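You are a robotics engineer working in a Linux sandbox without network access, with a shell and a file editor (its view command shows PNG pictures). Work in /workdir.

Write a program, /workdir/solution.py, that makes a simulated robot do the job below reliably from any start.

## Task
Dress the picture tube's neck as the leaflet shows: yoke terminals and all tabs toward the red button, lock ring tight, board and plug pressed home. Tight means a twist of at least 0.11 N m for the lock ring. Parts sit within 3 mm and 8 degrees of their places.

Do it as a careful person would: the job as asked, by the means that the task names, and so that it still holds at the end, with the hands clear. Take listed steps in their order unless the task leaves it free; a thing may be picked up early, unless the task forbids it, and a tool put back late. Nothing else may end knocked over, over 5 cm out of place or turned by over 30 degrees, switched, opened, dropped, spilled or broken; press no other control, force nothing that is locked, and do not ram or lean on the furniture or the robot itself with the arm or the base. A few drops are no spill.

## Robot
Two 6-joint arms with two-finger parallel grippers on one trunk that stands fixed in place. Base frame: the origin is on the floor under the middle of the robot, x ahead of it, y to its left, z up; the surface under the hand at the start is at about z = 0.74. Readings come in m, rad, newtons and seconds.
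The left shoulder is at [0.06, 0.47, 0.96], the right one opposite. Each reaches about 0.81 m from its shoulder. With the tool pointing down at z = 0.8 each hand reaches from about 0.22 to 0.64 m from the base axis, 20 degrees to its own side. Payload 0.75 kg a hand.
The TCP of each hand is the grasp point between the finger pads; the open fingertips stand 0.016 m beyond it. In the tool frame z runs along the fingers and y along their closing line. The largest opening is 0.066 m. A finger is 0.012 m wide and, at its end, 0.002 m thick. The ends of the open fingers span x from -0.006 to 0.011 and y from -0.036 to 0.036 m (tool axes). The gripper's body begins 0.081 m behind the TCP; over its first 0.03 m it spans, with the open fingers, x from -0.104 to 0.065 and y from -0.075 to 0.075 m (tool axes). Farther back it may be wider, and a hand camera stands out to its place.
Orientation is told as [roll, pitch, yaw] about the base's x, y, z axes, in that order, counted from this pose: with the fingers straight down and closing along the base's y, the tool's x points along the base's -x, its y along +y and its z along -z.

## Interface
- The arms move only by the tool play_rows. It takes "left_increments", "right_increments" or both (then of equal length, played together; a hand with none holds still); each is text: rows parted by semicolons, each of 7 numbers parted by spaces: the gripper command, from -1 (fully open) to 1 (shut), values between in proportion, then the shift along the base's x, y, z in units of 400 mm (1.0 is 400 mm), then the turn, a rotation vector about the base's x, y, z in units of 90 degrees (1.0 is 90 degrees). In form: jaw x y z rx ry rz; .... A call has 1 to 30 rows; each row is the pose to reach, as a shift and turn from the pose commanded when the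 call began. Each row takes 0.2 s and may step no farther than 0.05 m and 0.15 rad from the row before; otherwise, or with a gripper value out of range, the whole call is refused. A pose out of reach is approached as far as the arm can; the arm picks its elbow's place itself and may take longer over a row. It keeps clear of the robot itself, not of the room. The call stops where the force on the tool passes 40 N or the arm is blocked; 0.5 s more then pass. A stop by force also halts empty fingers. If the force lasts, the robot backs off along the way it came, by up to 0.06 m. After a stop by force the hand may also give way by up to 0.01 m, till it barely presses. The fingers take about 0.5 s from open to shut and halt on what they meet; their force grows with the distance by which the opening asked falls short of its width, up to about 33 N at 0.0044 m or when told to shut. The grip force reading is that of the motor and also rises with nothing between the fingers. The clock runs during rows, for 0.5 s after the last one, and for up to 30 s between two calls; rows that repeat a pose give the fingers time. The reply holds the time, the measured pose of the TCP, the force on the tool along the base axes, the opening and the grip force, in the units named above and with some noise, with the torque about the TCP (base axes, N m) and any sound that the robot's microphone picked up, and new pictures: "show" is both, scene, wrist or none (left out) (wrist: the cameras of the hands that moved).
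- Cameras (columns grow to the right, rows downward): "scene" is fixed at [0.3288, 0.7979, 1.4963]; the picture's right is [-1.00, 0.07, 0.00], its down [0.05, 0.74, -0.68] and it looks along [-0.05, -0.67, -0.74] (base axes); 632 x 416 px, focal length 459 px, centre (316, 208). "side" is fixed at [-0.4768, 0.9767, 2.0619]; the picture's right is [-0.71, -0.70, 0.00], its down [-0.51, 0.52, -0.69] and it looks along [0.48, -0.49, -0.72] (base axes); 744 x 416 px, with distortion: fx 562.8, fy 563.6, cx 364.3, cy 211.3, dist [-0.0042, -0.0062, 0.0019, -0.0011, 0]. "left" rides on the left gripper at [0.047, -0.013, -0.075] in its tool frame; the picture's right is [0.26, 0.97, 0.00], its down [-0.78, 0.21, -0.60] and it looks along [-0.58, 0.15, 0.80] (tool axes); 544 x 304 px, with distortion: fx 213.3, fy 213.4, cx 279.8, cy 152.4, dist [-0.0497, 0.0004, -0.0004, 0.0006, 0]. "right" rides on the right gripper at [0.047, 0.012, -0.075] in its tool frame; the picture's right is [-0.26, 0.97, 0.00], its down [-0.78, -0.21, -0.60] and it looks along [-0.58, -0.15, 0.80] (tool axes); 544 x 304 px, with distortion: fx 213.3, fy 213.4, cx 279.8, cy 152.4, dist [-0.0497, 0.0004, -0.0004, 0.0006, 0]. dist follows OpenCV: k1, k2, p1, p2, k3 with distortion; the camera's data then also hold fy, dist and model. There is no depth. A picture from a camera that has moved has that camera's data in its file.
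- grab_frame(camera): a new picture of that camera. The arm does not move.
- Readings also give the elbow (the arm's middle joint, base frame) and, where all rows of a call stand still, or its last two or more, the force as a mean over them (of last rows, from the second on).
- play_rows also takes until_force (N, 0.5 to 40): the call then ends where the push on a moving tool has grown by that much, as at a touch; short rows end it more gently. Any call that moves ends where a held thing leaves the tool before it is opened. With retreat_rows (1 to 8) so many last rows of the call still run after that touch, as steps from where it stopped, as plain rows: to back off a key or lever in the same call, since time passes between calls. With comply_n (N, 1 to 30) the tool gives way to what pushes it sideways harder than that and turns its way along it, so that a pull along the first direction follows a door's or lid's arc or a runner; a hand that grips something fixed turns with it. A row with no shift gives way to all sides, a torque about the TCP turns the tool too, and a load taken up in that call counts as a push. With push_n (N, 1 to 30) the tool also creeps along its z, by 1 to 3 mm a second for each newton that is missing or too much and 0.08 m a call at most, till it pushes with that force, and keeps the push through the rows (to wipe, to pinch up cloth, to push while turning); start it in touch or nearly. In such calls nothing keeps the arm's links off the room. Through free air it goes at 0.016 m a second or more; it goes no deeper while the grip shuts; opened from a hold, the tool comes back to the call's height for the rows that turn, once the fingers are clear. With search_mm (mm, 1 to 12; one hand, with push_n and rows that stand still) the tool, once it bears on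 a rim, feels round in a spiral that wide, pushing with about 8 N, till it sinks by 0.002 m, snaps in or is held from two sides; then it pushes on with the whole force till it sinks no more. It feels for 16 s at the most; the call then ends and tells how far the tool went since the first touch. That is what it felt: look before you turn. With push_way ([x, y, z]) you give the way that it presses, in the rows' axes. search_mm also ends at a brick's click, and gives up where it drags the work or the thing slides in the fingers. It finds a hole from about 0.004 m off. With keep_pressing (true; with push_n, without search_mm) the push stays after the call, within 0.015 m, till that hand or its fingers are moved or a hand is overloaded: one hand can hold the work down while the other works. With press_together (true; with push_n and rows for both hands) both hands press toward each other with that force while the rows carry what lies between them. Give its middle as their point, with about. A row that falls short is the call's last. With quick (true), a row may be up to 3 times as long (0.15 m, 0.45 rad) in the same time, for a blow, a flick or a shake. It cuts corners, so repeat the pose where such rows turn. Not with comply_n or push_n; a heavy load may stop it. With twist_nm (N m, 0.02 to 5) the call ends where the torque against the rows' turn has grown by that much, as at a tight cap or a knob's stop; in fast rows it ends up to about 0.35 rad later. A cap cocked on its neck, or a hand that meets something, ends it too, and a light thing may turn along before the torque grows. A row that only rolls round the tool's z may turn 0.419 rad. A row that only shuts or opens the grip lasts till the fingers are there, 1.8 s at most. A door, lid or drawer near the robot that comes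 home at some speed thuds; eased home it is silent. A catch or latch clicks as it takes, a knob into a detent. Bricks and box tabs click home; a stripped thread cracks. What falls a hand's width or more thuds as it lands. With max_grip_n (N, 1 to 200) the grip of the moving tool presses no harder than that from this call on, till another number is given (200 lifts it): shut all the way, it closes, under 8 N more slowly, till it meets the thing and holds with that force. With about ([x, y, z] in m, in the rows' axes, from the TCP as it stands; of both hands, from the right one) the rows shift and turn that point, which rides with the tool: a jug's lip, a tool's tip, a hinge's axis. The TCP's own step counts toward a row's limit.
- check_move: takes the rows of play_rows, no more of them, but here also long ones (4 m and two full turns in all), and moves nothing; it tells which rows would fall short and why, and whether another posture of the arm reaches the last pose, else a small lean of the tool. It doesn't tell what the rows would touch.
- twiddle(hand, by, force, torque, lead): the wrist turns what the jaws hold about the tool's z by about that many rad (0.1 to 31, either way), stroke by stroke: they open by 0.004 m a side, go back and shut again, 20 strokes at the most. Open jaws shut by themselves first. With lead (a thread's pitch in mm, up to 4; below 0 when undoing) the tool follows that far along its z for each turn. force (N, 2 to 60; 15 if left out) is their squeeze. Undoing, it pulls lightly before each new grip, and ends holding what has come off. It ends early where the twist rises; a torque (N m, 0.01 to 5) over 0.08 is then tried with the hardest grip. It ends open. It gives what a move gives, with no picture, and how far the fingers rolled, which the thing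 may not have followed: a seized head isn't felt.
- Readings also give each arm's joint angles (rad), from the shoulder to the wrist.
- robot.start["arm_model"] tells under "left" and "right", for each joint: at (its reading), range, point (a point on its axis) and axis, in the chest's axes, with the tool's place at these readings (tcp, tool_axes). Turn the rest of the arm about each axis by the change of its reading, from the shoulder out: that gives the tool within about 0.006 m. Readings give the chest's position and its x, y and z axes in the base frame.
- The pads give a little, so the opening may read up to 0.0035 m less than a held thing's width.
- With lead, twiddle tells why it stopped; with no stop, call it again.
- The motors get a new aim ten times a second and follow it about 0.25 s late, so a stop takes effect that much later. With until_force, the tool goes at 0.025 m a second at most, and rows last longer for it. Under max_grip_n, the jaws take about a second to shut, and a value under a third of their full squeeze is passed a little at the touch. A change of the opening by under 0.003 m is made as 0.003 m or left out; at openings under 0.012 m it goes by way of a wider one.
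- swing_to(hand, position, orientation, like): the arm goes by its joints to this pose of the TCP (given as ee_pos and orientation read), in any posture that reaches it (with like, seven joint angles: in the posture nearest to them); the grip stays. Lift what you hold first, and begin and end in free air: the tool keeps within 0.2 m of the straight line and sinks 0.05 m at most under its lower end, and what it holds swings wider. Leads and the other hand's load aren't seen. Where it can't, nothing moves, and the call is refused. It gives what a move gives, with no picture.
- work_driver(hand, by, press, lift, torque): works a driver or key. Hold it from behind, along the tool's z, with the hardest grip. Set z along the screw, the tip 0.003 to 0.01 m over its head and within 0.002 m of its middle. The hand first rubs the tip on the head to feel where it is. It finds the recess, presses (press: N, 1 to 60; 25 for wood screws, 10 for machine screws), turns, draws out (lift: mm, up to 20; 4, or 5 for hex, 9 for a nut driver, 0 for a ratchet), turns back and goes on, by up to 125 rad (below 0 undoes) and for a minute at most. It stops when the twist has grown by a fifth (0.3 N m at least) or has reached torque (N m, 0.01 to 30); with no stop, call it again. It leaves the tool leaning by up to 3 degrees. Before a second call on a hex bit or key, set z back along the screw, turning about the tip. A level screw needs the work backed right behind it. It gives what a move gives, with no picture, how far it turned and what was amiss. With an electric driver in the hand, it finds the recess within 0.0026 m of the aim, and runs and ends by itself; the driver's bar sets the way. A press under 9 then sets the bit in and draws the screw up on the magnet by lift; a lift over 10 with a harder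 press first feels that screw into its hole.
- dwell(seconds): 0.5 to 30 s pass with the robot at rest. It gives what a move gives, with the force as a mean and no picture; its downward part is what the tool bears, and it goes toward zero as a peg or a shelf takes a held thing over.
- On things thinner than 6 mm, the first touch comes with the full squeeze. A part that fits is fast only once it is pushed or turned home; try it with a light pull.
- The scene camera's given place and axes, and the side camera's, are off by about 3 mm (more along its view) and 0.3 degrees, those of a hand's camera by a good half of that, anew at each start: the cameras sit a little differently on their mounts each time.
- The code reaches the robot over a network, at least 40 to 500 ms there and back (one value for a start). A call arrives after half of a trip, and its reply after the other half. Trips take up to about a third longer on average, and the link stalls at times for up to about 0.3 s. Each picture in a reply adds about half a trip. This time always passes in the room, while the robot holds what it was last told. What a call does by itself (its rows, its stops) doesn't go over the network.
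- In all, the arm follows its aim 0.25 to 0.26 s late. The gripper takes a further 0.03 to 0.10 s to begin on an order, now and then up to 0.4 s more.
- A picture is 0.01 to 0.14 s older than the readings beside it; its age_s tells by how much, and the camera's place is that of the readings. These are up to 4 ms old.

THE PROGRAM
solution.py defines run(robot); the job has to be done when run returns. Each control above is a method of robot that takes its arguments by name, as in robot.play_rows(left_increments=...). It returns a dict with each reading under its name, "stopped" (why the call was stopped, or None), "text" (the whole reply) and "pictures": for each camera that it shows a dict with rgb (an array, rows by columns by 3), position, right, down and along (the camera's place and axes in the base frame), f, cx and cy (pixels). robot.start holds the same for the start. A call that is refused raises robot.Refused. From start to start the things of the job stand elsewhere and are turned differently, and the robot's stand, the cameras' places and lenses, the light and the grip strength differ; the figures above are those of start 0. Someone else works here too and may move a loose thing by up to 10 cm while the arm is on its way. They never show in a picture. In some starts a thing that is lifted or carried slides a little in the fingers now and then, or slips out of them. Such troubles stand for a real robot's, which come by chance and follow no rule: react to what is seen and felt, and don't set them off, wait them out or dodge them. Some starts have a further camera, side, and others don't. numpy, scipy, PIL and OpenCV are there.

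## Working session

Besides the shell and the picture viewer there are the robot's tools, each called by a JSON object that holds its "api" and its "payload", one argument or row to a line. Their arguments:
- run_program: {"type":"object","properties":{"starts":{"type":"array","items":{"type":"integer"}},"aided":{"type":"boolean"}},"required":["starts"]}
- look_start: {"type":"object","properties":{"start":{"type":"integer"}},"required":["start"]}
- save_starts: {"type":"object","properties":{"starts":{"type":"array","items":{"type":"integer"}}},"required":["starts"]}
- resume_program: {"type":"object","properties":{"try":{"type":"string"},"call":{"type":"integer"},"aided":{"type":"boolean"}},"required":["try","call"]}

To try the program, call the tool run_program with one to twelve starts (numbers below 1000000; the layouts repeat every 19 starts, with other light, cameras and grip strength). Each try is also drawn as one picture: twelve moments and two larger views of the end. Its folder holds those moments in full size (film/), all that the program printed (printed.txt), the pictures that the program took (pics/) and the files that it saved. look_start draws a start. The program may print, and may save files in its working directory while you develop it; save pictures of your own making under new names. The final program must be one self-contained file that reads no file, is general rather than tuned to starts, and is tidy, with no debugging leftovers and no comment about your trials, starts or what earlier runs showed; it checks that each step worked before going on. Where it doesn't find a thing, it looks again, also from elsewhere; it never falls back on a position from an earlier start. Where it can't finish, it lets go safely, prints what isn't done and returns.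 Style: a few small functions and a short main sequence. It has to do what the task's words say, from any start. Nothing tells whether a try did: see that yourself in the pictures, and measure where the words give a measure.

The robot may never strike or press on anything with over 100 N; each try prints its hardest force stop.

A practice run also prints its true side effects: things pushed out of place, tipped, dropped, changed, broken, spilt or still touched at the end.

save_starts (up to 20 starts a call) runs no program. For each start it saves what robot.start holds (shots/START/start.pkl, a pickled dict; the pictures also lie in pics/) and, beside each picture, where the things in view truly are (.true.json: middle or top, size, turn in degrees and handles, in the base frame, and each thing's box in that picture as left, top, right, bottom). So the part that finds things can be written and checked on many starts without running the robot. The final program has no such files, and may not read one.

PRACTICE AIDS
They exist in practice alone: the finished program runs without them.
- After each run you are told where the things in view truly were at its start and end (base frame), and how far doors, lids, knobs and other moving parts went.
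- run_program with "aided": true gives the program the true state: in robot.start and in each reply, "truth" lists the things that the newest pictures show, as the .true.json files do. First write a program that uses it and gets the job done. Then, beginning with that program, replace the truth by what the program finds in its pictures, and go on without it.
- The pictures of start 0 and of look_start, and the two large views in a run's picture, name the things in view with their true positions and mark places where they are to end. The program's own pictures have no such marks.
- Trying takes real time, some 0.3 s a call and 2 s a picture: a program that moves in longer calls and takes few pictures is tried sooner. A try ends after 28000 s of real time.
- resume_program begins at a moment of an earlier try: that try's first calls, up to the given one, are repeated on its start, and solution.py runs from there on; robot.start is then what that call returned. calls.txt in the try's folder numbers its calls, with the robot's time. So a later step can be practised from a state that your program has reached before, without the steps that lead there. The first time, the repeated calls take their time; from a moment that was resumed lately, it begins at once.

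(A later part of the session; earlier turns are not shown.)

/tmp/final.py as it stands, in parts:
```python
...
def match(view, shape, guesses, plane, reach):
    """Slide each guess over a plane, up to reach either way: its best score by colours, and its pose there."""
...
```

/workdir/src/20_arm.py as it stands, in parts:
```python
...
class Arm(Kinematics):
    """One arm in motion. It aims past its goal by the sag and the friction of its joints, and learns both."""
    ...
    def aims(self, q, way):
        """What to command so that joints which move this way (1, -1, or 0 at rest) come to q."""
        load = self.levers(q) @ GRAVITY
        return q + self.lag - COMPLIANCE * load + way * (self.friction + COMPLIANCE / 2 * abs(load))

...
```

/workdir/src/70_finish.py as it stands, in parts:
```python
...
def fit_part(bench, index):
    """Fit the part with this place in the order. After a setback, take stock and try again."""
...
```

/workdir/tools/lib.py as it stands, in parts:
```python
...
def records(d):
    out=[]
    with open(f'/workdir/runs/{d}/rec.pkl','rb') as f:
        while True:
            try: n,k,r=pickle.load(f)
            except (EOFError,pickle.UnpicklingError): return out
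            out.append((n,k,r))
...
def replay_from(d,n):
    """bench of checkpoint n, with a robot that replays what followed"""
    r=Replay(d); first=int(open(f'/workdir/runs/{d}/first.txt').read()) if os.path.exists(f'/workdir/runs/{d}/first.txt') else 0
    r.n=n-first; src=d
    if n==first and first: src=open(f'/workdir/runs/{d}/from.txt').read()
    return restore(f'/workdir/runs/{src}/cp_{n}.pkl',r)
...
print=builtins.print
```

```bash
cd /workdir/tools; cat > mg2.py <<'EOF'
from lib import *
run,a,b=sys.argv[1],int(sys.argv[2]),int(sys.argv[3])
for i,(n,k,r) in enumerate(records(run)):
    if i<a or i>b or isinstance(r,str) or 'truth' not in r or n=='grab_frame': continue
    t=sorted([(round(x['centre'][2]*1e3,1),x['name'][:4],round(x['yaw'])) for x in r['truth'] if x['name'][:4] in('magn','lock') and x['centre'][2]>.883])
    print(i,n[:5],len(k.get('right_increments','').split(';')),' '.join(f'{nm[0]}{z}:{y}' for z,nm,y in t), r.get('right_gripper_width'), r.get('right_ee_pos'), r.get('right_force'),'q6 %.2f'%r['right_joint angles'][6])
EOF
python mg2.py 065_start255 578 650 | cut -c1-170
```

```text
578 play_ 4 m885.0:-90 m889.0:-91 l901.0:179 0.0538 [0.372, 0.0121, 0.9167] [0.6, 0.2, 0.1] q6 -1.45
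579 play_ 4 m885.0:-90 m889.0:-91 l901.0:179 0.0538 [0.3731, 0.0119, 0.9123] [-1.4, -1.3, -0.9] q6 -1.45
580 play_ 4 m885.0:-90 m889.0:-91 l901.0:179 0.0538 [0.3735, 0.013, 0.9151] [5.2, 9.0, 2.1] q6 -1.45
581 play_ 4 m885.0:-90 m889.0:-91 l901.0:179 0.0538 [0.3725, 0.0104, 0.9127] [-7.3, -11.5, -2.4] q6 -1.45
582 play_ 3 m885.0:-90 m889.0:-91 l901.0:179 0.0406 [0.3726, 0.0111, 0.9128] [5.0, 8.9, 5.2] q6 -1.45
583 play_ 3 m885.0:-90 m889.0:-91 l901.0:179 0.0406 [0.3728, 0.0112, 0.9125] [-1.9, -2.9, 14.7] q6 -1.45
584 play_ 26 m886.0:-90 m890.0:-91 l900.0:12 0.0403 [0.3701, 0.0125, 0.911] [4.8, 8.9, 16.7] q6 1.44
585 play_ 2 m886.0:-90 m890.0:-91 l900.0:12 0.0403 [0.3699, 0.0125, 0.9112] [4.5, 6.3, 3.3] q6 1.44
586 play_ 3 m886.0:-90 m890.0:-91 l900.0:12 0.0542 [0.3696, 0.0131, 0.9108] [4.9, 8.5, 2.5] q6 1.44
587 play_ 4 m886.0:-90 m890.0:-91 l900.0:12 0.0542 [0.3716, 0.0108, 0.9172] [-7.5, -12.3, -2.0] q6 1.44
588 play_ 15 m886.0:-90 m890.0:-91 l900.0:12 0.0542 [0.3713, 0.011, 0.9181] [-4.6, -7.8, 0.0] q6 -0.07
589 play_ 14 m886.0:-90 m890.0:-91 l900.0:12 0.0542 [0.3707, 0.009, 0.9116] [-3.4, -4.8, -2.3] q6 -1.45
590 play_ 4 m886.0:-90 m890.0:-91 l900.0:12 0.0542 [0.3732, 0.0131, 0.9127] [5.1, 7.9, 1.7] q6 -1.45
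591 play_ 4 m886.0:-90 m890.0:-91 l900.0:12 0.0542 [0.3748, 0.0109, 0.9138] [1.9, 4.7, 0.9] q6 -1.45
592 play_ 4 m886.0:-90 m890.0:-91 l900.0:12 0.0542 [0.3734, 0.0102, 0.9125] [-5.4, -10.5, -2.9] q6 -1.45
593 play_ 4 m886.0:-90 m890.0:-91 l900.0:12 0.0542 [0.3731, 0.0137, 0.9143] [1.7, 3.1, 1.2] q6 -1.45
594 play_ 4 m886.0:-90 m890.0:-91 l900.0:12 0.0542 [0.3717, 0.0115, 0.9151] [-7.4, -11.8, -3.1] q6 -1.45
595 play_ 4 m886.0:-90 m890.0:-91 l900.0:12 0.0542 [0.3723, 0.0119, 0.9133] [-1.8, -2.2, 1.1] q6 -1.45
596 play_ 3 m886.0:-90 m890.0:-91 l900.0:12 0.0403 [0.3722, 0.0124, 0.9128] [-3.5, -6.4, -0.5] q6 -1.45
597 play_ 3 m886.0:-90 m890.0:-91 l900.0:12 0.0401 [0.372, 0.0118, 0.912] [-6.2, -9.5, 13.9] q6 -1.45
598 play_ 26 m886.0:-91 m890.0:-91 l899.0:-152 0.0398 [0.3721, 0.0127, 0.9102] [4.7, 7.3, 17.4] q6 1.44
599 play_ 2 m886.0:-91 m890.0:-91 l899.0:-152 0.0398 [0.3719, 0.0126, 0.9105] [-7.9, -12.0, 0.8] q6 1.44
600 play_ 3 m886.0:-91 m890.0:-91 l899.0:-152 0.0538 [0.3713, 0.0128, 0.9116] [-7.9, -13.7, -1.6] q6 1.44
601 play_ 4 m886.0:-91 m890.0:-91 l899.0:-152 0.0538 [0.3729, 0.0123, 0.9089] [3.0, 5.1, 0.0] q6 1.44
602 play_ 15 m886.0:-91 m890.0:-91 l899.0:-152 0.0538 [0.3735, 0.0137, 0.9115] [-0.4, 0.1, -0.3] q6 -0.07
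603 play_ 14 m886.0:-52 m890.0:-35 l899.0:-151 0.054 [0.3719, 0.0123, 0.9042] [6.4, 11.0, 0.3] q6 -1.45
604 play_ 4 m886.0:-52 m890.0:-35 l899.0:-151 0.0538 [0.3738, 0.0118, 0.9161] [5.8, 10.4, 2.9] q6 -1.45
605 play_ 4 m886.0:-52 m890.0:-35 l899.0:-151 0.0538 [0.3734, 0.0124, 0.9137] [1.3, 2.4, -0.8] q6 -1.45
606 play_ 4 m886.0:-52 m890.0:-35 l899.0:-151 0.0538 [0.3737, 0.0125, 0.9092] [7.9, 12.3, 1.7] q6 -1.45
607 play_ 4 m886.0:-52 m890.0:-35 l899.0:-151 0.0538 [0.3729, 0.0115, 0.9094] [9.6, 14.6, 0.7] q6 -1.45
608 play_ 4 m886.0:-52 m890.0:-35 l899.0:-151 0.0538 [0.372, 0.0106, 0.9116] [2.2, 2.9, -1.3] q6 -1.45
609 play_ 4 m886.0:-52 m890.0:-35 l899.0:-151 0.0538 [0.3728, 0.0118, 0.9201] [-8.5, -12.8, -2.9] q6 -1.45
610 play_ 4 m886.0:-52 m890.0:-35 l899.0:-151 0.0538 [0.3716, 0.0105, 0.9157] [-6.9, -10.7, -2.9] q6 -1.45
611 play_ 4 m886.0:-52 m890.0:-35 l899.0:-151 0.0538 [0.3722, 0.0116, 0.9109] [1.3, 2.1, -0.7] q6 -1.45
612 play_ 4 m886.0:-52 m890.0:-35 l899.0:-151 0.0538 [0.3727, 0.0111, 0.9152] [-2.6, -3.4, -2.0] q6 -1.45
613 play_ 4 m886.0:-52 m890.0:-35 l899.0:-151 0.0538 [0.3727, 0.011, 0.9154] [-7.3, -11.2, -2.9] q6 -1.45
614 play_ 4 m886.0:-52 m890.0:-35 l899.0:-151 0.0538 [0.3738, 0.0128, 0.9162] [1.9, 2.0, 1.4] q6 -1.45
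615 play_ 4 m886.0:-52 m890.0:-35 l899.0:-151 0.0538 [0.3714, 0.0103, 0.9089] [-4.2, -7.1, -3.1] q6 -1.45
616 play_ 11 m886.0:-52 m890.0:-35 l899.0:-151 0.0538 [0.3714, 0.0117, 0.9553] [7.4, 10.5, 2.1] q6 -1.45
617 play_ 3 m886.0:-52 m890.0:-35 l899.0:-151 0.0538 [0.3713, 0.0116, 0.9553] [5.9, 8.9, 1.3] q6 -1.45
618 swing 1 m886.0:-52 m890.0:-35 l899.0:-151 0.0538 [0.3669, 0.0085, 1.0431] [7.5, 12.5, 5.1] q6 -1.45
619 swing 1 m886.0:-52 m890.0:-35 l899.0:-151 0.0538 [0.3712, 0.012, 0.963] [5.3, 11.4, 1.8] q6 0.95
621 play_ 4 m886.0:-52 m890.0:-35 l899.0:-151 0.0538 [0.3706, 0.0099, 0.9561] [-6.4, -9.7, -4.0] q6 0.96
622 play_ 4 m886.0:-52 m890.0:-35 l899.0:-151 0.0538 [0.371, 0.0106, 0.955] [-4.5, -6.6, -1.9] q6 0.96
623 play_ 4 m886.0:-52 m890.0:-35 l899.0:-151 0.0538 [0.3726, 0.0116, 0.9516] [5.3, 7.4, 0.9] q6 0.96
624 play_ 4 m886.0:-52 m890.0:-35 l899.0:-151 0.0538 [0.3724, 0.0124, 0.9542] [7.4, 10.0, 2.9] q6 0.96
625 play_ 4 m886.0:-52 m890.0:-35 l899.0:-151 0.0538 [0.3721, 0.0125, 0.9553] [7.4, 12.6, 2.0] q6 0.95
626 play_ 4 m886.0:-52 m890.0:-35 l899.0:-151 0.0538 [0.3713, 0.0097, 0.9588] [-5.9, -9.6, -3.5] q6 0.95
627 play_ 4 m886.0:-52 m890.0:-35 l899.0:-151 0.0538 [0.3709, 0.0107, 0.9583] [-6.1, -9.8, -3.5] q6 0.95
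628 play_ 4 m886.0:-52 m890.0:-35 l899.0:-151 0.0538 [0.3726, 0.0121, 0.9557] [1.5, 0.9, -0.3] q6 0.95
630 play_ 8 m886.0:-52 m890.0:-35 l899.0:-151 0.0538 [0.3733, 0.0133, 0.9144] [0.7, -0.5, -0.6] q6 0.95
631 play_ 4 m886.0:-52 m890.0:-35 l899.0:-151 0.0538 [0.3697, 0.0118, 0.9092] [-4.6, -7.5, -2.0] q6 0.96
632 play_ 4 m886.0:-52 m890.0:-35 l899.0:-151 0.0538 [0.3736, 0.0128, 0.9154] [1.7, 2.1, -0.4] q6 0.95
633 play_ 4 m886.0:-52 m890.0:-35 l899.0:-151 0.0538 [0.3726, 0.0137, 0.9113] [3.0, 5.4, -0.3] q6 0.95
634 play_ 4 m886.0:-52 m890.0:-35 l899.0:-151 0.0538 [0.3715, 0.0121, 0.9087] [9.8, 15.2, 0.8] q6 0.95
635 play_ 4 m886.0:-52 m890.0:-35 l899.0:-151 0.0538 [0.3708, 0.0113, 0.909] [6.1, 10.3, 0.3] q6 0.95
636 play_ 4 m886.0:-52 m890.0:-35 l899.0:-151 0.0538 [0.3717, 0.0109, 0.9147] [0.5, 0.9, -1.0] q6 0.95
637 play_ 4 m886.0:-52 m890.0:-35 l899.0:-151 0.0538 [0.372, 0.0132, 0.9142] [5.8, 7.4, 0.9] q6 0.95
638 play_ 4 m886.0:-52 m890.0:-35 l899.0:-151 0.0538 [0.3714, 0.0118, 0.91] [-0.4, 0.6, -2.1] q6 0.95
639 play_ 4 m886.0:-52 m890.0:-35 l899.0:-151 0.0538 [0.3711, 0.0119, 0.9139] [-5.0, -7.3, -2.9] q6 0.95
640 play_ 22 m886.0:-52 m890.0:-35 l899.0:-151 0.0538 [0.3718, 0.0135, 0.9165] [0.8, 0.5, 0.2] q6 -1.45
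641 play_ 4 m886.0:-52 m890.0:-35 l899.0:-151 0.0538 [0.3721, 0.0122, 0.9133] [-5.0, -9.1, -2.6] q6 -1.45
642 play_ 4 m886.0:-52 m890.0:-35 l899.0:-151 0.0538 [0.3723, 0.0118, 0.9144] [-1.7, -1.9, -2.0] q6 -1.45
643 play_ 4 m886.0:-52 m890.0:-35 l899.0:-151 0.0538 [0.3721, 0.0122, 0.9124] [-2.0, -3.5, -2.3] q6 -1.45
644 play_ 3 m886.0:-52 m890.0:-35 l899.0:-151 0.0408 [0.3721, 0.0122, 0.9128] [-4.3, -7.3, -0.6] q6 -1.45
645 play_ 3 m886.0:-52 m890.0:-35 l899.0:-151 0.0408 [0.3719, 0.0119, 0.9123] [4.8, 8.1, 15.3] q6 -1.45
646 play_ 26 m886.0:-53 m890.0:-35 l898.0:43 0.0408 [0.3714, 0.0116, 0.911] [1.5, 1.8, 11.9] q6 1.45
647 play_ 2 m886.0:-53 m890.0:-35 l898.0:43 0.0408 [0.3713, 0.0117, 0.9112] [4.3, 5.5, 0.4] q6 1.45
648 play_ 3 m886.0:-53 m890.0:-35 l898.0:43 0.0538 [0.371, 0.0118, 0.9113] [4.0, 5.0, -0.4] q6 1.45
649 play_ 4 m886.0:-53 m890.0:-35 l898.0:43 0.0538 [0.371, 0.0122, 0.9176] [-3.9, -8.5, -1.7] q6 1.45
650 play_ 15 m886.0:-53 m890.0:-35 l898.0:43 0.0538 [0.3713, 0.0138, 0.9182] [2.5, 3.3, 1.1] q6 -0.06
```

```bash
cd /workdir/tools; cat lib.py | head -60; cat st.py | head -40
```

```text
import sys,pickle,json,glob,time,os
os.environ['OMP_NUM_THREADS']=os.environ['OPENBLAS_NUM_THREADS']='1'
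for _f in sorted(glob.glob('/workdir/'+os.environ.get('SRC','src')+'/*.py')): exec(compile(open(_f).read(),_f,'exec'))
from PIL import Image
cv2.setNumThreads(1)
np.set_printoptions(precision=2,suppress=True,linewidth=220)
def truth(s):
    d={}
    for f in glob.glob(f'/workdir/shots/{s%19}/pics/*.true.json'):
        for t in json.load(open(f))['things']: d[t['name'],tuple(t['centre'])]=t
    return list(d.values())
RINGS={(-.09,.16):'cushion',(-.09,.24):'red ring',(-.09,.315):'blue ring',(-.005,.315):'spacer',(-.09,-.16):'spacer',(-.09,-.235):'blue ring',(-.09,-.31):'yellow ring',(-.005,-.235):'yellow ring',(-.005,-.31):'red ring'}
def true_poses(s):
    T=truth(s); g=lambda n:[t for t in T if t['name']==n][0]
    tb=np.array(g('picture tube')['centre']); out=[('tube',upright([*tb[:2],MAT],np.pi))]
    for k,n in RINGS.items(): out.append((n,upright([*(tb[:2]+k),.756],0 if k in((-.09,.24),(-.09,-.31)) else np.pi)))
    for n,m in(('lock ring','lock ring'),('board','neck board'),('yoke','deflection yoke')):
        t=g(m); P=upright([*t['centre'][:2],MAT],(t['yaw']-90)*DEG)
        out.append((n,P@frame([-.0025,0,0]) if n=='yoke' else P))
    return out
def overlay(view,items,size=300,zoom=None):
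    """items: (shape, pose in camera, others); crop round the first"""
    c=view.project(apply(items[0][1],items[0][0].points)); lo,hi=c.min(0),c.max(0); mid=(lo+hi)/2; half=zoom or max((hi-lo).max()*.62,14); k=size/2/half
    M=np.array([[-k,0,size/2+k*mid[0]],[0,-k,size/2+k*mid[1]]])
    im=(255*np.clip(view.image[...,:3]/235,0,1)**.75)*(0.55+.45*view.image[...,3:])+(1-view.image[...,3:])*[0,0,40]
    im=cv2.warpAffine(im.astype(np.uint8),M,(size,size),flags=cv2.INTER_CUBIC)
    for shape,pose,others in items:
        pts,_,_,px,n,a,b=expected_edges(view,shape,pose,others)
        if len(pts)==0: continue
        sh,ok=find_edges(view,px,n,a,b,2)
        for p,q,o in zip(px,px+n*sh[:,None],ok):
            cv2.circle(im,tuple((M@[*p,1]*4).astype(int)),4,(0,255,255) if o else (255,0,255),-1,cv2.LINE_AA,2)
            if o: cv2.line(im,tuple((M@[*p,1]*4).astype(int)),tuple((M@[*q,1]*4).astype(int)),(255,255,0),1,cv2.LINE_AA,2)
    return im
def label(im,text):
    for i,t in enumerate(text.split('\n')): cv2.putText(im,t,(2,12+13*i),0,.42,(0,255,0),1,cv2.LINE_AA)
    return im
def sheet(ims,cols=5,name='/workdir/v/a.png'):
    ims=list(ims)+[ims[0]*0]*(-len(ims)%cols)
    Image.fromarray(np.vstack([np.hstack(ims[i:i+cols]) for i in range(0,len(ims),cols)])).save(name)
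def records(d):
    out=[]
    with open(f'/workdir/runs/{d}/rec.pkl','rb') as f:
        while True:
            try: n,k,r=pickle.load(f)
            except (EOFError,pickle.UnpicklingError): return out
            out.append((n,k,r))
def decoded(r): return {**r,'pictures':{c:{**p,'rgb':cv2.imdecode(p['rgb'],1)} for c,p in r['pictures'].items()}}
class Replay:
    class Refused(Exception): pass
    class End(Exception): pass
    def __init__(s,d): s.R=records(d); s.start=decoded(s.R[0][2]); s.n=0
    def __getattr__(s,name):
        def call(**k):
            s.n+=1
            if s.n>=len(s.R) or s.R[s.n][0]!=name: raise s.End(f'call {s.n} {name}')
            if isinstance(s.R[s.n][2],str): raise s.Refused(s.R[s.n][2])
            return decoded(s.R[s.n][2])
        return call
def compare(bench,s):
"""st.py run cp index: replay fit_part and print the steps of every settle that fails"""
from lib import *
import lib
d,cp,i=sys.argv[1],int(sys.argv[2]),int(sys.argv[3])
b=replay_from(d,cp)
_s,_g=Arm.settle,Arm.go
log=[]
def go(arm,goal,*a,**k):
    r=_g(arm,goal,*a,**k); log.append((b.robot.n,(spot(goal)-spot(arm.pose))*1e3,(arm.near(goal)-arm.q)*1e3,arm.reply[arm.name+'_force'],arm.lag*1e3,arm.friction*1e3)); return r
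def settle(arm,goal,within=.7*MM):
    log.clear(); log.append((b.robot.n,(spot(goal)-spot(arm.pose))*1e3,(arm.near(goal)-arm.q)*1e3))
    try: _s(arm,goal,within)
    except Trouble:
        for l in log: print(*[np.round(x,1) for x in l])
        print('clear',clearance(b,arm,arm.q,arm.width)*1e3,arm.q)
        raise SystemExit
Arm.settle,Arm.go=settle,go
lib.print=lambda *a,**k:None
try: fit_part(b,i)
except Exception as e: print('end',repr(e))
```

```bash
cd /workdir/tools; sed -n 60,100p lib.py; cat > jt.py <<'EOF'
"""jt.py run cp index a b: joint aims against readings"""
from lib import *
import lib
d,cp,i,a,bb=sys.argv[1],*map(int,sys.argv[2:6])
b=replay_from(d,cp)
_p=Arm.play
def play(arm,aims,**o):
    q0=arm.q.copy(); r=_p(arm,aims,**o); n=b.robot.n
    if a<=n<=bb:
        peak=np.array(aims)[max(len(aims)-2,0)]
        rest=arm.aims(arm.q,0)-arm.lag
        sys.stdout.write(f"{n} n{len(aims)} push{np.round((peak-(arm.aims(q0,0)))[:5]*1e3).astype(int)} moved{np.round((arm.q-q0)[:5]*1e3,1)} aim-rest{np.round((arm.aim-rest)[:5]*1e3).astype(int)} lag{np.round(arm.lag[:5]*1e3,1)} fr{np.round(arm.friction[:5]*1e3,1)} z{arm.reply[arm.name+'_ee_pos'][2]}\n")
    if n>bb: raise SystemExit
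    return r
Arm.play=play
lib.print=lambda *a,**k:None
try: fit_part(b,i)
except Exception as e: sys.stdout.write('end '+repr(e))
EOF
python jt.py 065_start255 468 10 586 616
```

```text
def compare(bench,s):
    TP=true_poses(s); t=[x for x in truth(s) if 'plug' in x['name']][0]; TP.append(('plug',upright(t['centre'],t['yaw']*DEG)))
    shift=spot(bench.tube.pose)-spot(TP[0][1]) if bench.tube else 0*Z; print(' tube shift',shift*1e3,'missing',bench.missing()); 
    T=bench.tube.pose@inverse(TP[0][1]) if bench.tube else np.eye(4)
    for m in bench.loose+bench.stack:
        P=min([T@P for n,P in TP if n==m.name],key=lambda P:length(spot(P)-spot(m.pose)))
        if m.name=='plug': o=np.r_[(spot(m.pose@frame(4*MM*Z))-spot(P))*1e3,slant(m.pose)/DEG-t['tilt'],m.pose[2,1]/DEG,wrap(np.arctan2(m.pose[1,1],m.pose[0,1])-t['yaw']*DEG,np.pi)/DEG]
        else: o=offset(P,m.pose)*[1e3,1e3,1e3,57,57,57]; o[5]=wrap(o[5],m.shape.period*57.3) if m.shape.period else 0
        if length(o[:3])>1.5 or length(o[3:])>3 or len(m.sightings)<2 or os.environ.get('ALL'): print(f'   {m.name:12s} n={len(m.sightings)}',o.round(1),'flat' if m.spread is FLAT else 'loose')
exec(open('/workdir/dev/rec.py').read())
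def replay_from(d,n):
    """bench of checkpoint n, with a robot that replays what followed"""
    r=Replay(d); first=int(open(f'/workdir/runs/{d}/first.txt').read()) if os.path.exists(f'/workdir/runs/{d}/first.txt') else 0
    r.n=n-first; src=d
    if n==first and first: src=open(f'/workdir/runs/{d}/from.txt').read()
    return restore(f'/workdir/runs/{src}/cp_{n}.pkl',r)
np.set_printoptions(precision=2,suppress=True,linewidth=220)
print=builtins.print
end AttributeError("'function' object has no attribute 'get'")
```

```bash
cd /workdir/tools; sed -i 's/except Exception as e: sys.stdout.write(.end .+repr(e))/except Exception as e: import traceback; traceback.print_exc()/' jt.py; python jt.py 065_start255 468 10 586 616 2>&1 | tail -12; grep -n "def truth_of" -A8 ../dev/rec.py
```

```text
    ~~~~~~~~~~~~^^^^^^^^^^^^^^^^^^^^^^^^
  File "/workdir/src/70_finish.py", line 116, in tighten
    screw_down(arm, place)
    ~~~~~~~~~~^^^^^^^^^^^^
  File "/workdir/src/70_finish.py", line 57, in screw_down
    if (twist := stroke(arm, place, 2.9, PRESS, twist_nm=TWIST)) is not None:
                 ~~~~~~^^^^^^^^^^^^^^^^^^^^^^^^^^^^^^^^^^^^^^^^
  File "/workdir/src/70_finish.py", line 45, in stroke
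    print("   stroke %.0f" % (angle / DEG), done, "rolled %.0f" % (arm.side * (arm.q[5] - path[0, 5]) / DEG), arm.reply[arm.name + "_force"], arm.reply[arm.name + "_ft_torque"], arm.width, "tip %.1f" % (spot(arm.pose @ frame(FINGERTIP))[2] * 1e3), truth_of(arm, ["yoke", "lock"]))  # dev
                                                                                                                                                                                                                                                        ~~~~~~~~^^^^^^^^^^^^^^^^^^^^^^^
  File "<string>", line 78, in truth_of
AttributeError: 'function' object has no attribute 'get'
77:def truth_of(bench,keys):
78-    T=bench.robot.last.get('truth') or []; T=T['things'] if isinstance(T,dict) else T
79-    return [(t['name'][:4],t['centre'],t['yaw'],t['tilt']) for t in T if any(k in t['name'] for k in keys)]
```

```bash
cd /workdir/tools; sed -i 's/^lib.print=lambda \*a,\*\*k:None/lib.print=lambda *a,**k:None; lib.truth_of=lambda *a:0; lib.plug_truth=lambda *a:0/' jt.py; python jt.py 065_start255 468 10 586 616 2>&1 | tail -32
```

```text
586 n3 push[ 0  2 -3  0  2] moved[ 0.  0.  0.  4. -2.] aim-rest[-1  9  0 -3  3] lag[-1.2  6.5  3.4  0.9 -1.3] fr[3.6 0.  2.  1.8 0.5] z0.9108
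587 n4 push[ -7 -18 -11 -12   2] moved[ -2. -15.  11.  -9.  -2.] aim-rest[ -3  17 -11   0   2] lag[-1.2  6.5  3.4  0.9 -1.3] fr[3.6 0.  2.  1.8 0.5] z0.9172
588 n15 push[0 0 0 0 0] moved[ 0.  1. -7.  2.  6.] aim-rest[-2 11  4 -1 -6] lag[-1.9 11.7 -2.6  0.6  0.5] fr[3.8 0.  3.8 1.9 1. ] z0.9181
589 n14 push[  0 -15  16  -4  -7] moved[  0.   0.  22.  -5. -13.] aim-rest[ -2  11 -18   4   7] lag[-1.9 11.7 -2.6  0.6  0.5] fr[3.8 0.  3.8 1.9 1. ] z0.9116
590 n4 push[ -5  23 -30   4   4] moved[  0.   9. -22.   3.  -3.] aim-rest[-3 11 -9  1 11] lag[-1.9 11.2 -8.6  2.1  4. ] fr[3.8 0.2 2.  1.5 0.5] z0.9127
591 n4 push[-5  0  0  0  8] moved[-5.  0. -4. -2.  9.] aim-rest[ 1 11 -5  4  5] lag[-2.5 11.3 -8.9  1.7  7.4] fr[4.  0.2 2.1 1.4 1.5] z0.9138
592 n4 push[ 7  0 11  0 -3] moved[0. 0. 5. 2. 1.] aim-rest[  3  11 -11   0   3] lag[-0.7 11.3 -8.9  1.7  6.3] fr[3.5 0.2 2.1 1.4 1.2] z0.9125
593 n4 push[ 8  0 -9  0 -5] moved[ 5.  0. -7. -2. -7.] aim-rest[ 0 11 -4  4  9] lag[ 1.1 11.3 -9.7  1.7  4.8] fr[4.  0.2 1.9 1.4 1.7] z0.9143
594 n4 push[-5  0 12  0  5] moved[ 0.  0. -1.  0. 14.] aim-rest[-1 11 -1  2 -3] lag[ 0.5 11.3 -7.   1.7  6.7] fr[3.8 0.2 1.1 1.4 1.1] z0.9151
595 n4 push[ -5   0  14   0 -11] moved[ 0.  0.  5.  0. -7.] aim-rest[-1 11 -2  2 -2] lag[-0.2 11.3 -3.8  1.7  1.6] fr[4.  0.2 2.  1.4 0.5] z0.9133
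596 n3 push[-1  0  1  0 -2] moved[ 0.  0.  2.  2. -5.] aim-rest[-1 11 -4  0  3] lag[-0.8 11.3 -3.1  1.7  0.1] fr[4.2 0.2 2.2 1.4 1. ] z0.9128
597 n3 push[ 0 37 20  1  1] moved[-2.  2.  0.  0.  5.] aim-rest[ 1 46 17  2 -4] lag[-0.8 11.3 -3.1  1.7  0.1] fr[4.2 0.2 2.2 1.4 1. ] z0.912
598 n26 push[ 2 35 20  1 -4] moved[ 2.  7. -7.  2.  2.] aim-rest[-1 40 24  0 -6] lag[-0.8 11.3 -3.1  1.7  0.1] fr[4.2 0.2 2.2 1.4 1. ] z0.9102
599 n2 push[0 0 0 0 0] moved[ 0.  0. -2.  2.  2.] aim-rest[-1 11 -1  0 -2] lag[-0.8 11.3 -3.1  1.7  0.1] fr[4.2 0.2 2.2 1.4 1. ] z0.9105
600 n3 push[ 0  0  2 -2 -2] moved[ 0.  0. -4.  1.  5.] aim-rest[-1 11  3 -1 -7] lag[-0.8 11.3 -3.1  1.7  0.1] fr[4.2 0.2 2.2 1.4 1. ] z0.9116
601 n4 push[ -6 -22  13  -7  -6] moved[ -2.   1.   7.  -1. -12.] aim-rest[ 0  2 -4 -3  7] lag[-0.8 11.3 -3.1  1.7  0.1] fr[4.2 0.2 2.2 1.4 1. ] z0.9089
602 n15 push[0 0 0 0 0] moved[ 0. -1. -7.  0.  0.] aim-rest[ 0  8  3 -1  3] lag[-0.5  6.5 -3.7 -0.7  3.4] fr[4.1 1.6 2.  2.1 0.5] z0.9115
603 n14 push[ 0 16 15  0  0] moved[0. 8. 7. 0. 0.] aim-rest[ 0  0 -4 -1  3] lag[-0.5  6.5 -3.7 -0.7  3.4] fr[4.1 1.6 2.  2.1 0.5] z0.9042
604 n4 push[  0 -31  13  -7   0] moved[  0. -24.   9.  -9.  -4.] aim-rest[ 0 10 -7  4  7] lag[-0.5  3.  -3.7 -0.7  3.4] fr[4.1 0.6 2.  2.1 0.5] z0.9161
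605 n4 push[  0  21 -11   6   4] moved[  0.  10. -14.   3.   9.] aim-rest[ 0  4  5  3 -2] lag[-0.5  6.6 -5.5  1.4  3.4] fr[4.1 0.  1.5 1.5 0.5] z0.9137
606 n4 push[  0 -16  16   0  -6] moved[  0.   2.  14.   0. -16.] aim-rest[ 0  1 -4  2 12] lag[-0.5  5.3 -0.3  2.   0.8] fr[4.1 0.  0.  1.6 0.5] z0.9092
607 n4 push[  0 -19  -9   0  11] moved[ 0. -2.  4.  2.  4.] aim-rest[  0   0 -10   0  13] lag[-0.5  2.9 -2.1  2.   6.2] fr[4.1 0.7 0.  1.6 0.5] z0.9094
608 n4 push[  0 -17 -14   0   8] moved[ 0. -5.  0.  0.  7.] aim-rest[  0   4 -13   2   9] lag[-0.5  1.6 -5.8  2.   9.6] fr[4.1 1.1 1.1 1.6 1.5] z0.9116
609 n4 push[  0  17 -15   0   0] moved[  0.   0. -27.   0.  19.] aim-rest[ 0  5 10  2 -9] lag[-0.5  2.7 -9.6  2.   9.6] fr[4.1 0.8 2.3 1.6 1.5] z0.9201
610 n4 push[  0  17  26   0 -21] moved[0. 4. 7. 2. 2.] aim-rest[  0   2   9   0 -12] lag[-0.5  3.8 -3.6  2.   9.6] fr[4.1 1.1 0.5 1.6 1.5] z0.9157
611 n4 push[  0 -16  20  -4 -25] moved[  0.  -2.  20.   0. -25.] aim-rest[ 0  3 -5 -1  7] lag[-0.5  3.   2.4  2.   3.6] fr[4.1 0.9 2.3 1.6 3.3] z0.9109
612 n4 push[  0   0 -14  -5   7] moved[  0.   0. -13.  -5.  13.] aim-rest[ 0  3  4  3 -4] lag[-0.5  3.1 -1.4  0.6  5.5] fr[4.1 0.8 1.1 2.1 2.7] z0.9152
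613 n4 push[  0   0  11   4 -11] moved[0. 0. 0. 0. 0.] aim-rest[ 0  3  7  4 -8] lag[-0.5  3.1  1.3  1.7  0.9] fr[4.1 0.8 0.3 1.7 1.4] z0.9154
614 n4 push[  0   0  12   4 -12] moved[ 0.  0. -5.  1. -6.] aim-rest[ 0  3 14  4 -7] lag[-0.5  3.1  4.   2.8 -3.6] fr[4.1 0.8 1.1 2.1 2.7] z0.9162
615 n4 push[ 0  0 19  0 -6] moved[ 0.  0. 24.  4. -7.] aim-rest[ 0  3 -4 -1 -1] lag[-0.5  3.1  9.2  3.4 -5.2] fr[4.1 0.8 2.7 2.2 3.2] z0.9089
616 n11 push[   0   43 -221    0  189] moved[   0.   33. -218.    2.  185.] aim-rest[ 0 -1  6  1 -2] lag[-0.5  3.1  3.2  3.4 -3.3] fr[4.1 0.8 0.9 2.2 2.6] z0.9553
```

```bash
cd /workdir; grep -h "^   work.*True" runs/06[2345]_start*/log.txt | awk '{print $2, $5, $0}' | sed 's/  */ /g' | cut -d' ' -f1,2,4- | sed 's/\[[^]]*\]//1' | cut -c1-70 | sort -n | column -c 200
```

```text
bash: column: command not found
```

```bash
cd /workdir; grep -h "^   work.*True" runs/06[345]_start*/log.txt | python -c "
import sys,re
o=[]
for l in sys.stdin:
    m=re.match(r'\s*work (\d+) \[(.*?)\] \[(.*?)\] True \((.*)\)',l)
    o.append((int(m[1]),float(m[2].split(',')[2]),int(m[4].split(',')[2])))
print(sorted(o))"; grep -n "def plug_truth" -A8 dev/rec.py
```

```text
[(12, 5.3, 16), (12, 6.4, 16), (12, 6.6, 16), (12, 7.5, 17), (12, 8.3, 16), (12, 8.7, 16), (12, 9.4, 16), (12, 9.9, 16), (12, 9.9, 16), (12, 10.0, 16), (12, 10.2, 16), (12, 10.6, 16), (12, 10.8, 17), (12, 11.1, 16), (16, 6.7, 16), (16, 9.8, 16), (16, 10.1, 16), (16, 10.1, 18), (16, 10.2, 17), (16, 10.3, 16), (16, 10.3, 16), (16, 10.6, 16), (16, 10.6, 16), (16, 10.9, 16), (16, 11.2, 16), (16, 11.9, 16), (16, 11.9, 16), (16, 12.6, 16), (16, 12.7, 16), (16, 13.5, 16), (16, 14.1, 16), (20, 13.8, 17)]
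66:def plug_truth(bench):
67-    T=bench.robot.last.get('truth') or []; T=T['things'] if isinstance(T,dict) else T
68-    p=[t for t in T if 'plug' in t['name']]; b=[t for t in T if 'neck board' in t['name']]
69-    return (*((np.array(p[0]['centre'])-b[0]['centre'])*1e3).round().astype(int).tolist(),round(wrap(p[0]['yaw']-b[0]['yaw'],180)),p[0]['tilt']) if p and b else None
70-
71-import builtins
72-def print(*a,**k):
73-    if 'file' in k: return builtins.print(*a,**k)
74-    with open('log.txt','a') as f: builtins.print(*a,file=f)
```

```bash
cd /workdir; for s in 253 254 255 258 259; do echo "== $s"; awk '/checkpoint .* cushion/,/checkpoint .* yoke/' runs/065_start$s/log.txt | grep -v "mark\|checkpoint" | cut -c1-130; done
```

```text
== 253
cushion left cost 0.51 lean 40 True [ 0.64  0.68  1.8   0.67  1.11 -2.47] cpu 88 175.1
   width 0.0475 0.055 1.5 [-0.11  0.08 -0.13 -0.09 -0.01  0.01]
   cushion [0.22]
Setback: the cushion has slipped out of the fingers.
   found cushion 0.56 [290.6  164.96 756.  ] 1.3562624550018627e-14
   examined cushion [290.66 163.89 756.99] slant 0 [np.float64(0.6), np.float64(0.82), np.float64(0.67)]
cushion left cost 0.59 lean 40 True [ 0.59  0.61  1.95  0.84  0.95 -2.43] cpu 107 240.6
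   width 0.0475 0.055 1.0 [-0.42 -0.56  0.46  0.15 -0.01 -0.04]
   cushion [0.09]
Setback: the cushion has slipped out of the fingers.
   found cushion 0.6 [295.24 172.49 756.  ] 4.68363523959253e-15
   lost cushion 0.009049130315341805
   found cushion 0.55 [358.56 185.02 756.  ] -1.107716030188387e-14
   shifted cushion 29.820766844426426
   examined cushion [373.76 184.02 748.57] slant 0 [np.float64(0.73), np.float64(0.88), np.float64(0.84)]
   direct 4.718194375463429 ferry 0.8604549282047452 4 160.771449042
cushion left cost 0.86 lean 8 True [ 0.76  0.52  1.93 -0.23  0.61  0.94] cpu 161 337.9
   width 0.0065 0.0087 32.6 [ 0.06  0.46 -0.54 -0.11 -0.06  0.  ]
   examined cushion [279.64 159.08 756.38] slant 0 [np.float64(0.7), np.float64(0.74), np.float64(0.65)]
cushion left cost 0.63 lean 40 True [ 0.68  0.73  1.67  0.53  1.25 -2.54] cpu 181 435.2
   width 0.0452 0.055 0.4 [-0.07 -0.37  0.55 -0.06  0.11  0.03]
   cushion [0.25]
Setback: the cushion has slipped out of the fingers.
   found cushion 0.48 [281.19 161.02 756.  ] -9.441528934094347e-15
   examined cushion [280.99 159.94 756.43] slant 0 [np.float64(0.61), np.float64(0.81), np.float64(0.64)]
cushion left cost 0.56 lean 40 True [ 0.65  0.69  1.77  0.63  1.15 -2.5 ] cpu 195 505.1
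   width 0.0471 0.055 0.7 [-0.45  0.04 -0.95  0.02  0.19  0.01]
   cushion [0.61]
   miss [-0.74 -0.28  0.34 -0.22 -0.06  0.3 ] shift [-0. -0. -0.]
   down [ 1.55 -0.36 -0.75 -0.1   0.01 -0.1 ] 4.4 [2.5, -5.4, -1.1]
   shoulder 61 0.0030483915
== 254
cushion left cost 0.51 lean 40 True [ 0.32  0.58  2.01  0.45  1.19 -2.79] cpu 67 136.4
   width 0.0382 0.055 3.5 [ 0.13  0.09 -0.01 -0.13  0.02 -0.19]
   cushion [0.12]
Setback: the cushion has slipped out of the fingers.
   found cushion 0.53 [285.53 314.8  756.  ] -1.1800533947665685e-15
   examined cushion [285.77 313.89 757.15] slant 0 [np.float64(0.72), np.float64(0.78), np.float64(0.74)]
cushion left cost 0.67 lean 40 True [ 0.25  0.55  2.07  0.56  1.12 -2.74] cpu 91 202.9
   width 0.0472 0.055 1.0 [ 0.04 -0.44  0.38  0.01 -0.01 -0.18]
   cushion [0.59]
   miss [ 0.67  0.3  -0.55  0.09  0.13 -0.31] shift [-0.08  0.01 -0.18]
   down [-0.71 -1.05 -0.97 -0.13  0.2  -0.08] 5.4 [-3.0, 1.2, -2.4]
   shoulder 60 0.0
== 255
cushion left cost 1.61 lean 8 True [ 0.91  0.54  1.87  0.08  0.85 -2.59] cpu 93 121.5
   width 0.048 0.055 2.1 [-1.47  0.01 -0.07  0.15 -0.35 -0.41]
   cushion [0.06]
Setback: the cushion has slipped out of the fingers.
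   found cushion 0.59 [280.69 161.7  756.  ] -6.127937799807616e-16
   examined cushion [280.58 160.85 756.99] slant 1 [np.float64(0.77), np.float64(0.72), np.float64(0.6)]
cushion left cost 1.70 lean 8 True [ 0.89  0.5   1.94  0.18  0.75 -1.95] cpu 111 272.0
   width 0.0473 0.055 1.4 [ 0.04  0.14 -0.05 -0.12  0.01 -0.07]
   cushion [0.51]
   miss [-0.75 -0.3   0.21  0.03  0.09 -0.05] shift [-0.45  0.23 -0.27]
   down [-1.    1.3  -0.53 -0.11  0.03  0.06] 5.8 [5.0, -7.0, -0.6]
   shoulder 61 0.0
== 258
cushion left cost 1.22 lean 40 True [ 0.77  0.68  1.79  0.36  1.31 -2.82] cpu 90 154.6
   width 0.0475 0.055 1.6 [-0.46  0.19  0.16  0.01 -0.18  0.05]
   cushion [0.31]
   miss [ 1.36  0.5  -0.25  0.16 -0.45  0.31] shift [-0. -0. -0.]
   down [ 0.66 -1.41 -1.25 -0.28 -0.19  0.3 ] 4.8 [-0.7, 2.6, -0.4]
   shoulder 60 0.99730295
   shoulder 64 1.0
   shoulder 60 1.0
   shoulder 60 1.0
   shoulder 65 0.99925864
   shoulder 61 1.0
Setback: the cushion is not seen to sit right.
   found cushion 0.5 [255.7  202.73 756.  ] -2.0248848459145475e-15
   lost cushion 0.0739351339523412
   examined cushion [313.62 183.11 751.07] slant 91 [np.float64(0.83)]
   found cushion 0.5 [316.13 185.67 756.  ] 6.308643965277855e-15
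   examined cushion [315.16 183.36 747.73] slant 0 [np.float64(0.79), np.float64(0.85), np.float64(0.99)]
   direct 4.738034657837106 ferry 1.4867714630265727 3 195.113590916
cushion left cost 1.49 lean 8 True [ 0.89  0.43  2.09 -0.2   0.58  1.47] cpu 195 332.8
   width 0.0078 0.0087 33.0 [ 0.02 -0.11 -0.1   0.16 -0.14  0.06]
   examined cushion [233.38 212.07 756.76] slant 1 [np.float64(0.53), np.float64(0.84), np.float64(0.71)]
cushion left cost 1.49 lean 40 True [ 0.64  0.58  2.01  0.64  1.09 -2.65] cpu 219 428.1
   width 0.0466 0.055 1.6 [ 0.87 -0.31 -0.18 -0.11  0.05 -0.21]
   cushion [0.46]
   miss [ 0.4   0.8   0.41  0.33 -0.09  0.12] shift [ 0.21 -0.04 -0.38]
   down [-1.35 -0.4  -0.97 -0.    0.05 -0.38] 5.2 [0.1, 0.6, -0.5]
   shoulder 61 0.0
== 259
cushion left cost 0.85 lean 40 True [ 0.75  0.74  1.66  0.96  1.   -2.17] cpu 94 117.9
   width 0.0478 0.055 2.4 [-0.29 -0.63  0.45  0.22 -0.19 -0.06]
   cushion [0.1]
Setback: the cushion has slipped out of the fingers.
   found cushion 0.64 [293.35  64.27 756.  ] 1.4059062753950253e-15
   examined cushion [292.47  64.57 757.09] slant 0 [np.float64(0.74), np.float64(0.9), np.float64(0.67)]
cushion left cost 1.26 lean 40 True [ 0.85  1.06  0.97  0.5   1.69 -2.51] cpu 122 267.9
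   width 0.0473 0.055 1.0 [-0.89 -1.11  0.77  0.16 -0.45 -0.18]
   cushion [0.33]
   miss [-1.19 -0.02 -0.19 -0.32  0.06 -0.  ] shift [ 0.01  0.07 -0.26]
   down [ 0.26  0.9  -0.25 -0.06 -0.12  0.12] 6.3 [1.2, -1.5, -1.0]
   shoulder 60 0.9206814
   shoulder 64 1.0
   shoulder 61 1.0
   shoulder 60 1.0
   shoulder 64 0.9776822
   shoulder 62 1.0
Setback: the cushion is not seen to sit right.
   found cushion 0.67 [319.34  67.14 756.  ] 5.237389688797014e-16
   examined cushion [318.82  66.44 752.74] slant 9 [np.float64(0.77), np.float64(0.76), np.float64(0.9)]
   direct 4.891906488033846 ferry 0.9154483678441598 2 204.96861199
cushion left cost 0.92 lean 8 True [ 0.89  0.83  1.29  0.38  1.15 -1.81] cpu 205 369.6
   width 0.0068 0.0087 32.9 [ 0.24  0.05  0.34  0.   -0.05 -0.03]
   examined cushion [288.99  60.68 757.36] slant 0 [np.float64(0.81), np.float64(0.83), np.float64(0.7)]
cushion left cost 1.19 lean 40 True [ 0.77  0.7   1.72  1.03  0.92 -2.15] cpu 233 579.8
   width 0.0473 0.055 2.3 [-0.82 -1.18 -0.28  0.3  -0.23  0.26]
   cushion [0.57]
   miss [ 0.54  0.6  -0.21  0.22 -0.24 -0.13] shift [ 0.12 -0.1  -0.3 ]
   down [-1.06 -1.02  0.21  0.03  0.28 -0.14] 5.3 [-1.0, 0.8, -0.2]
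   shoulder 61 0.0076743765
```

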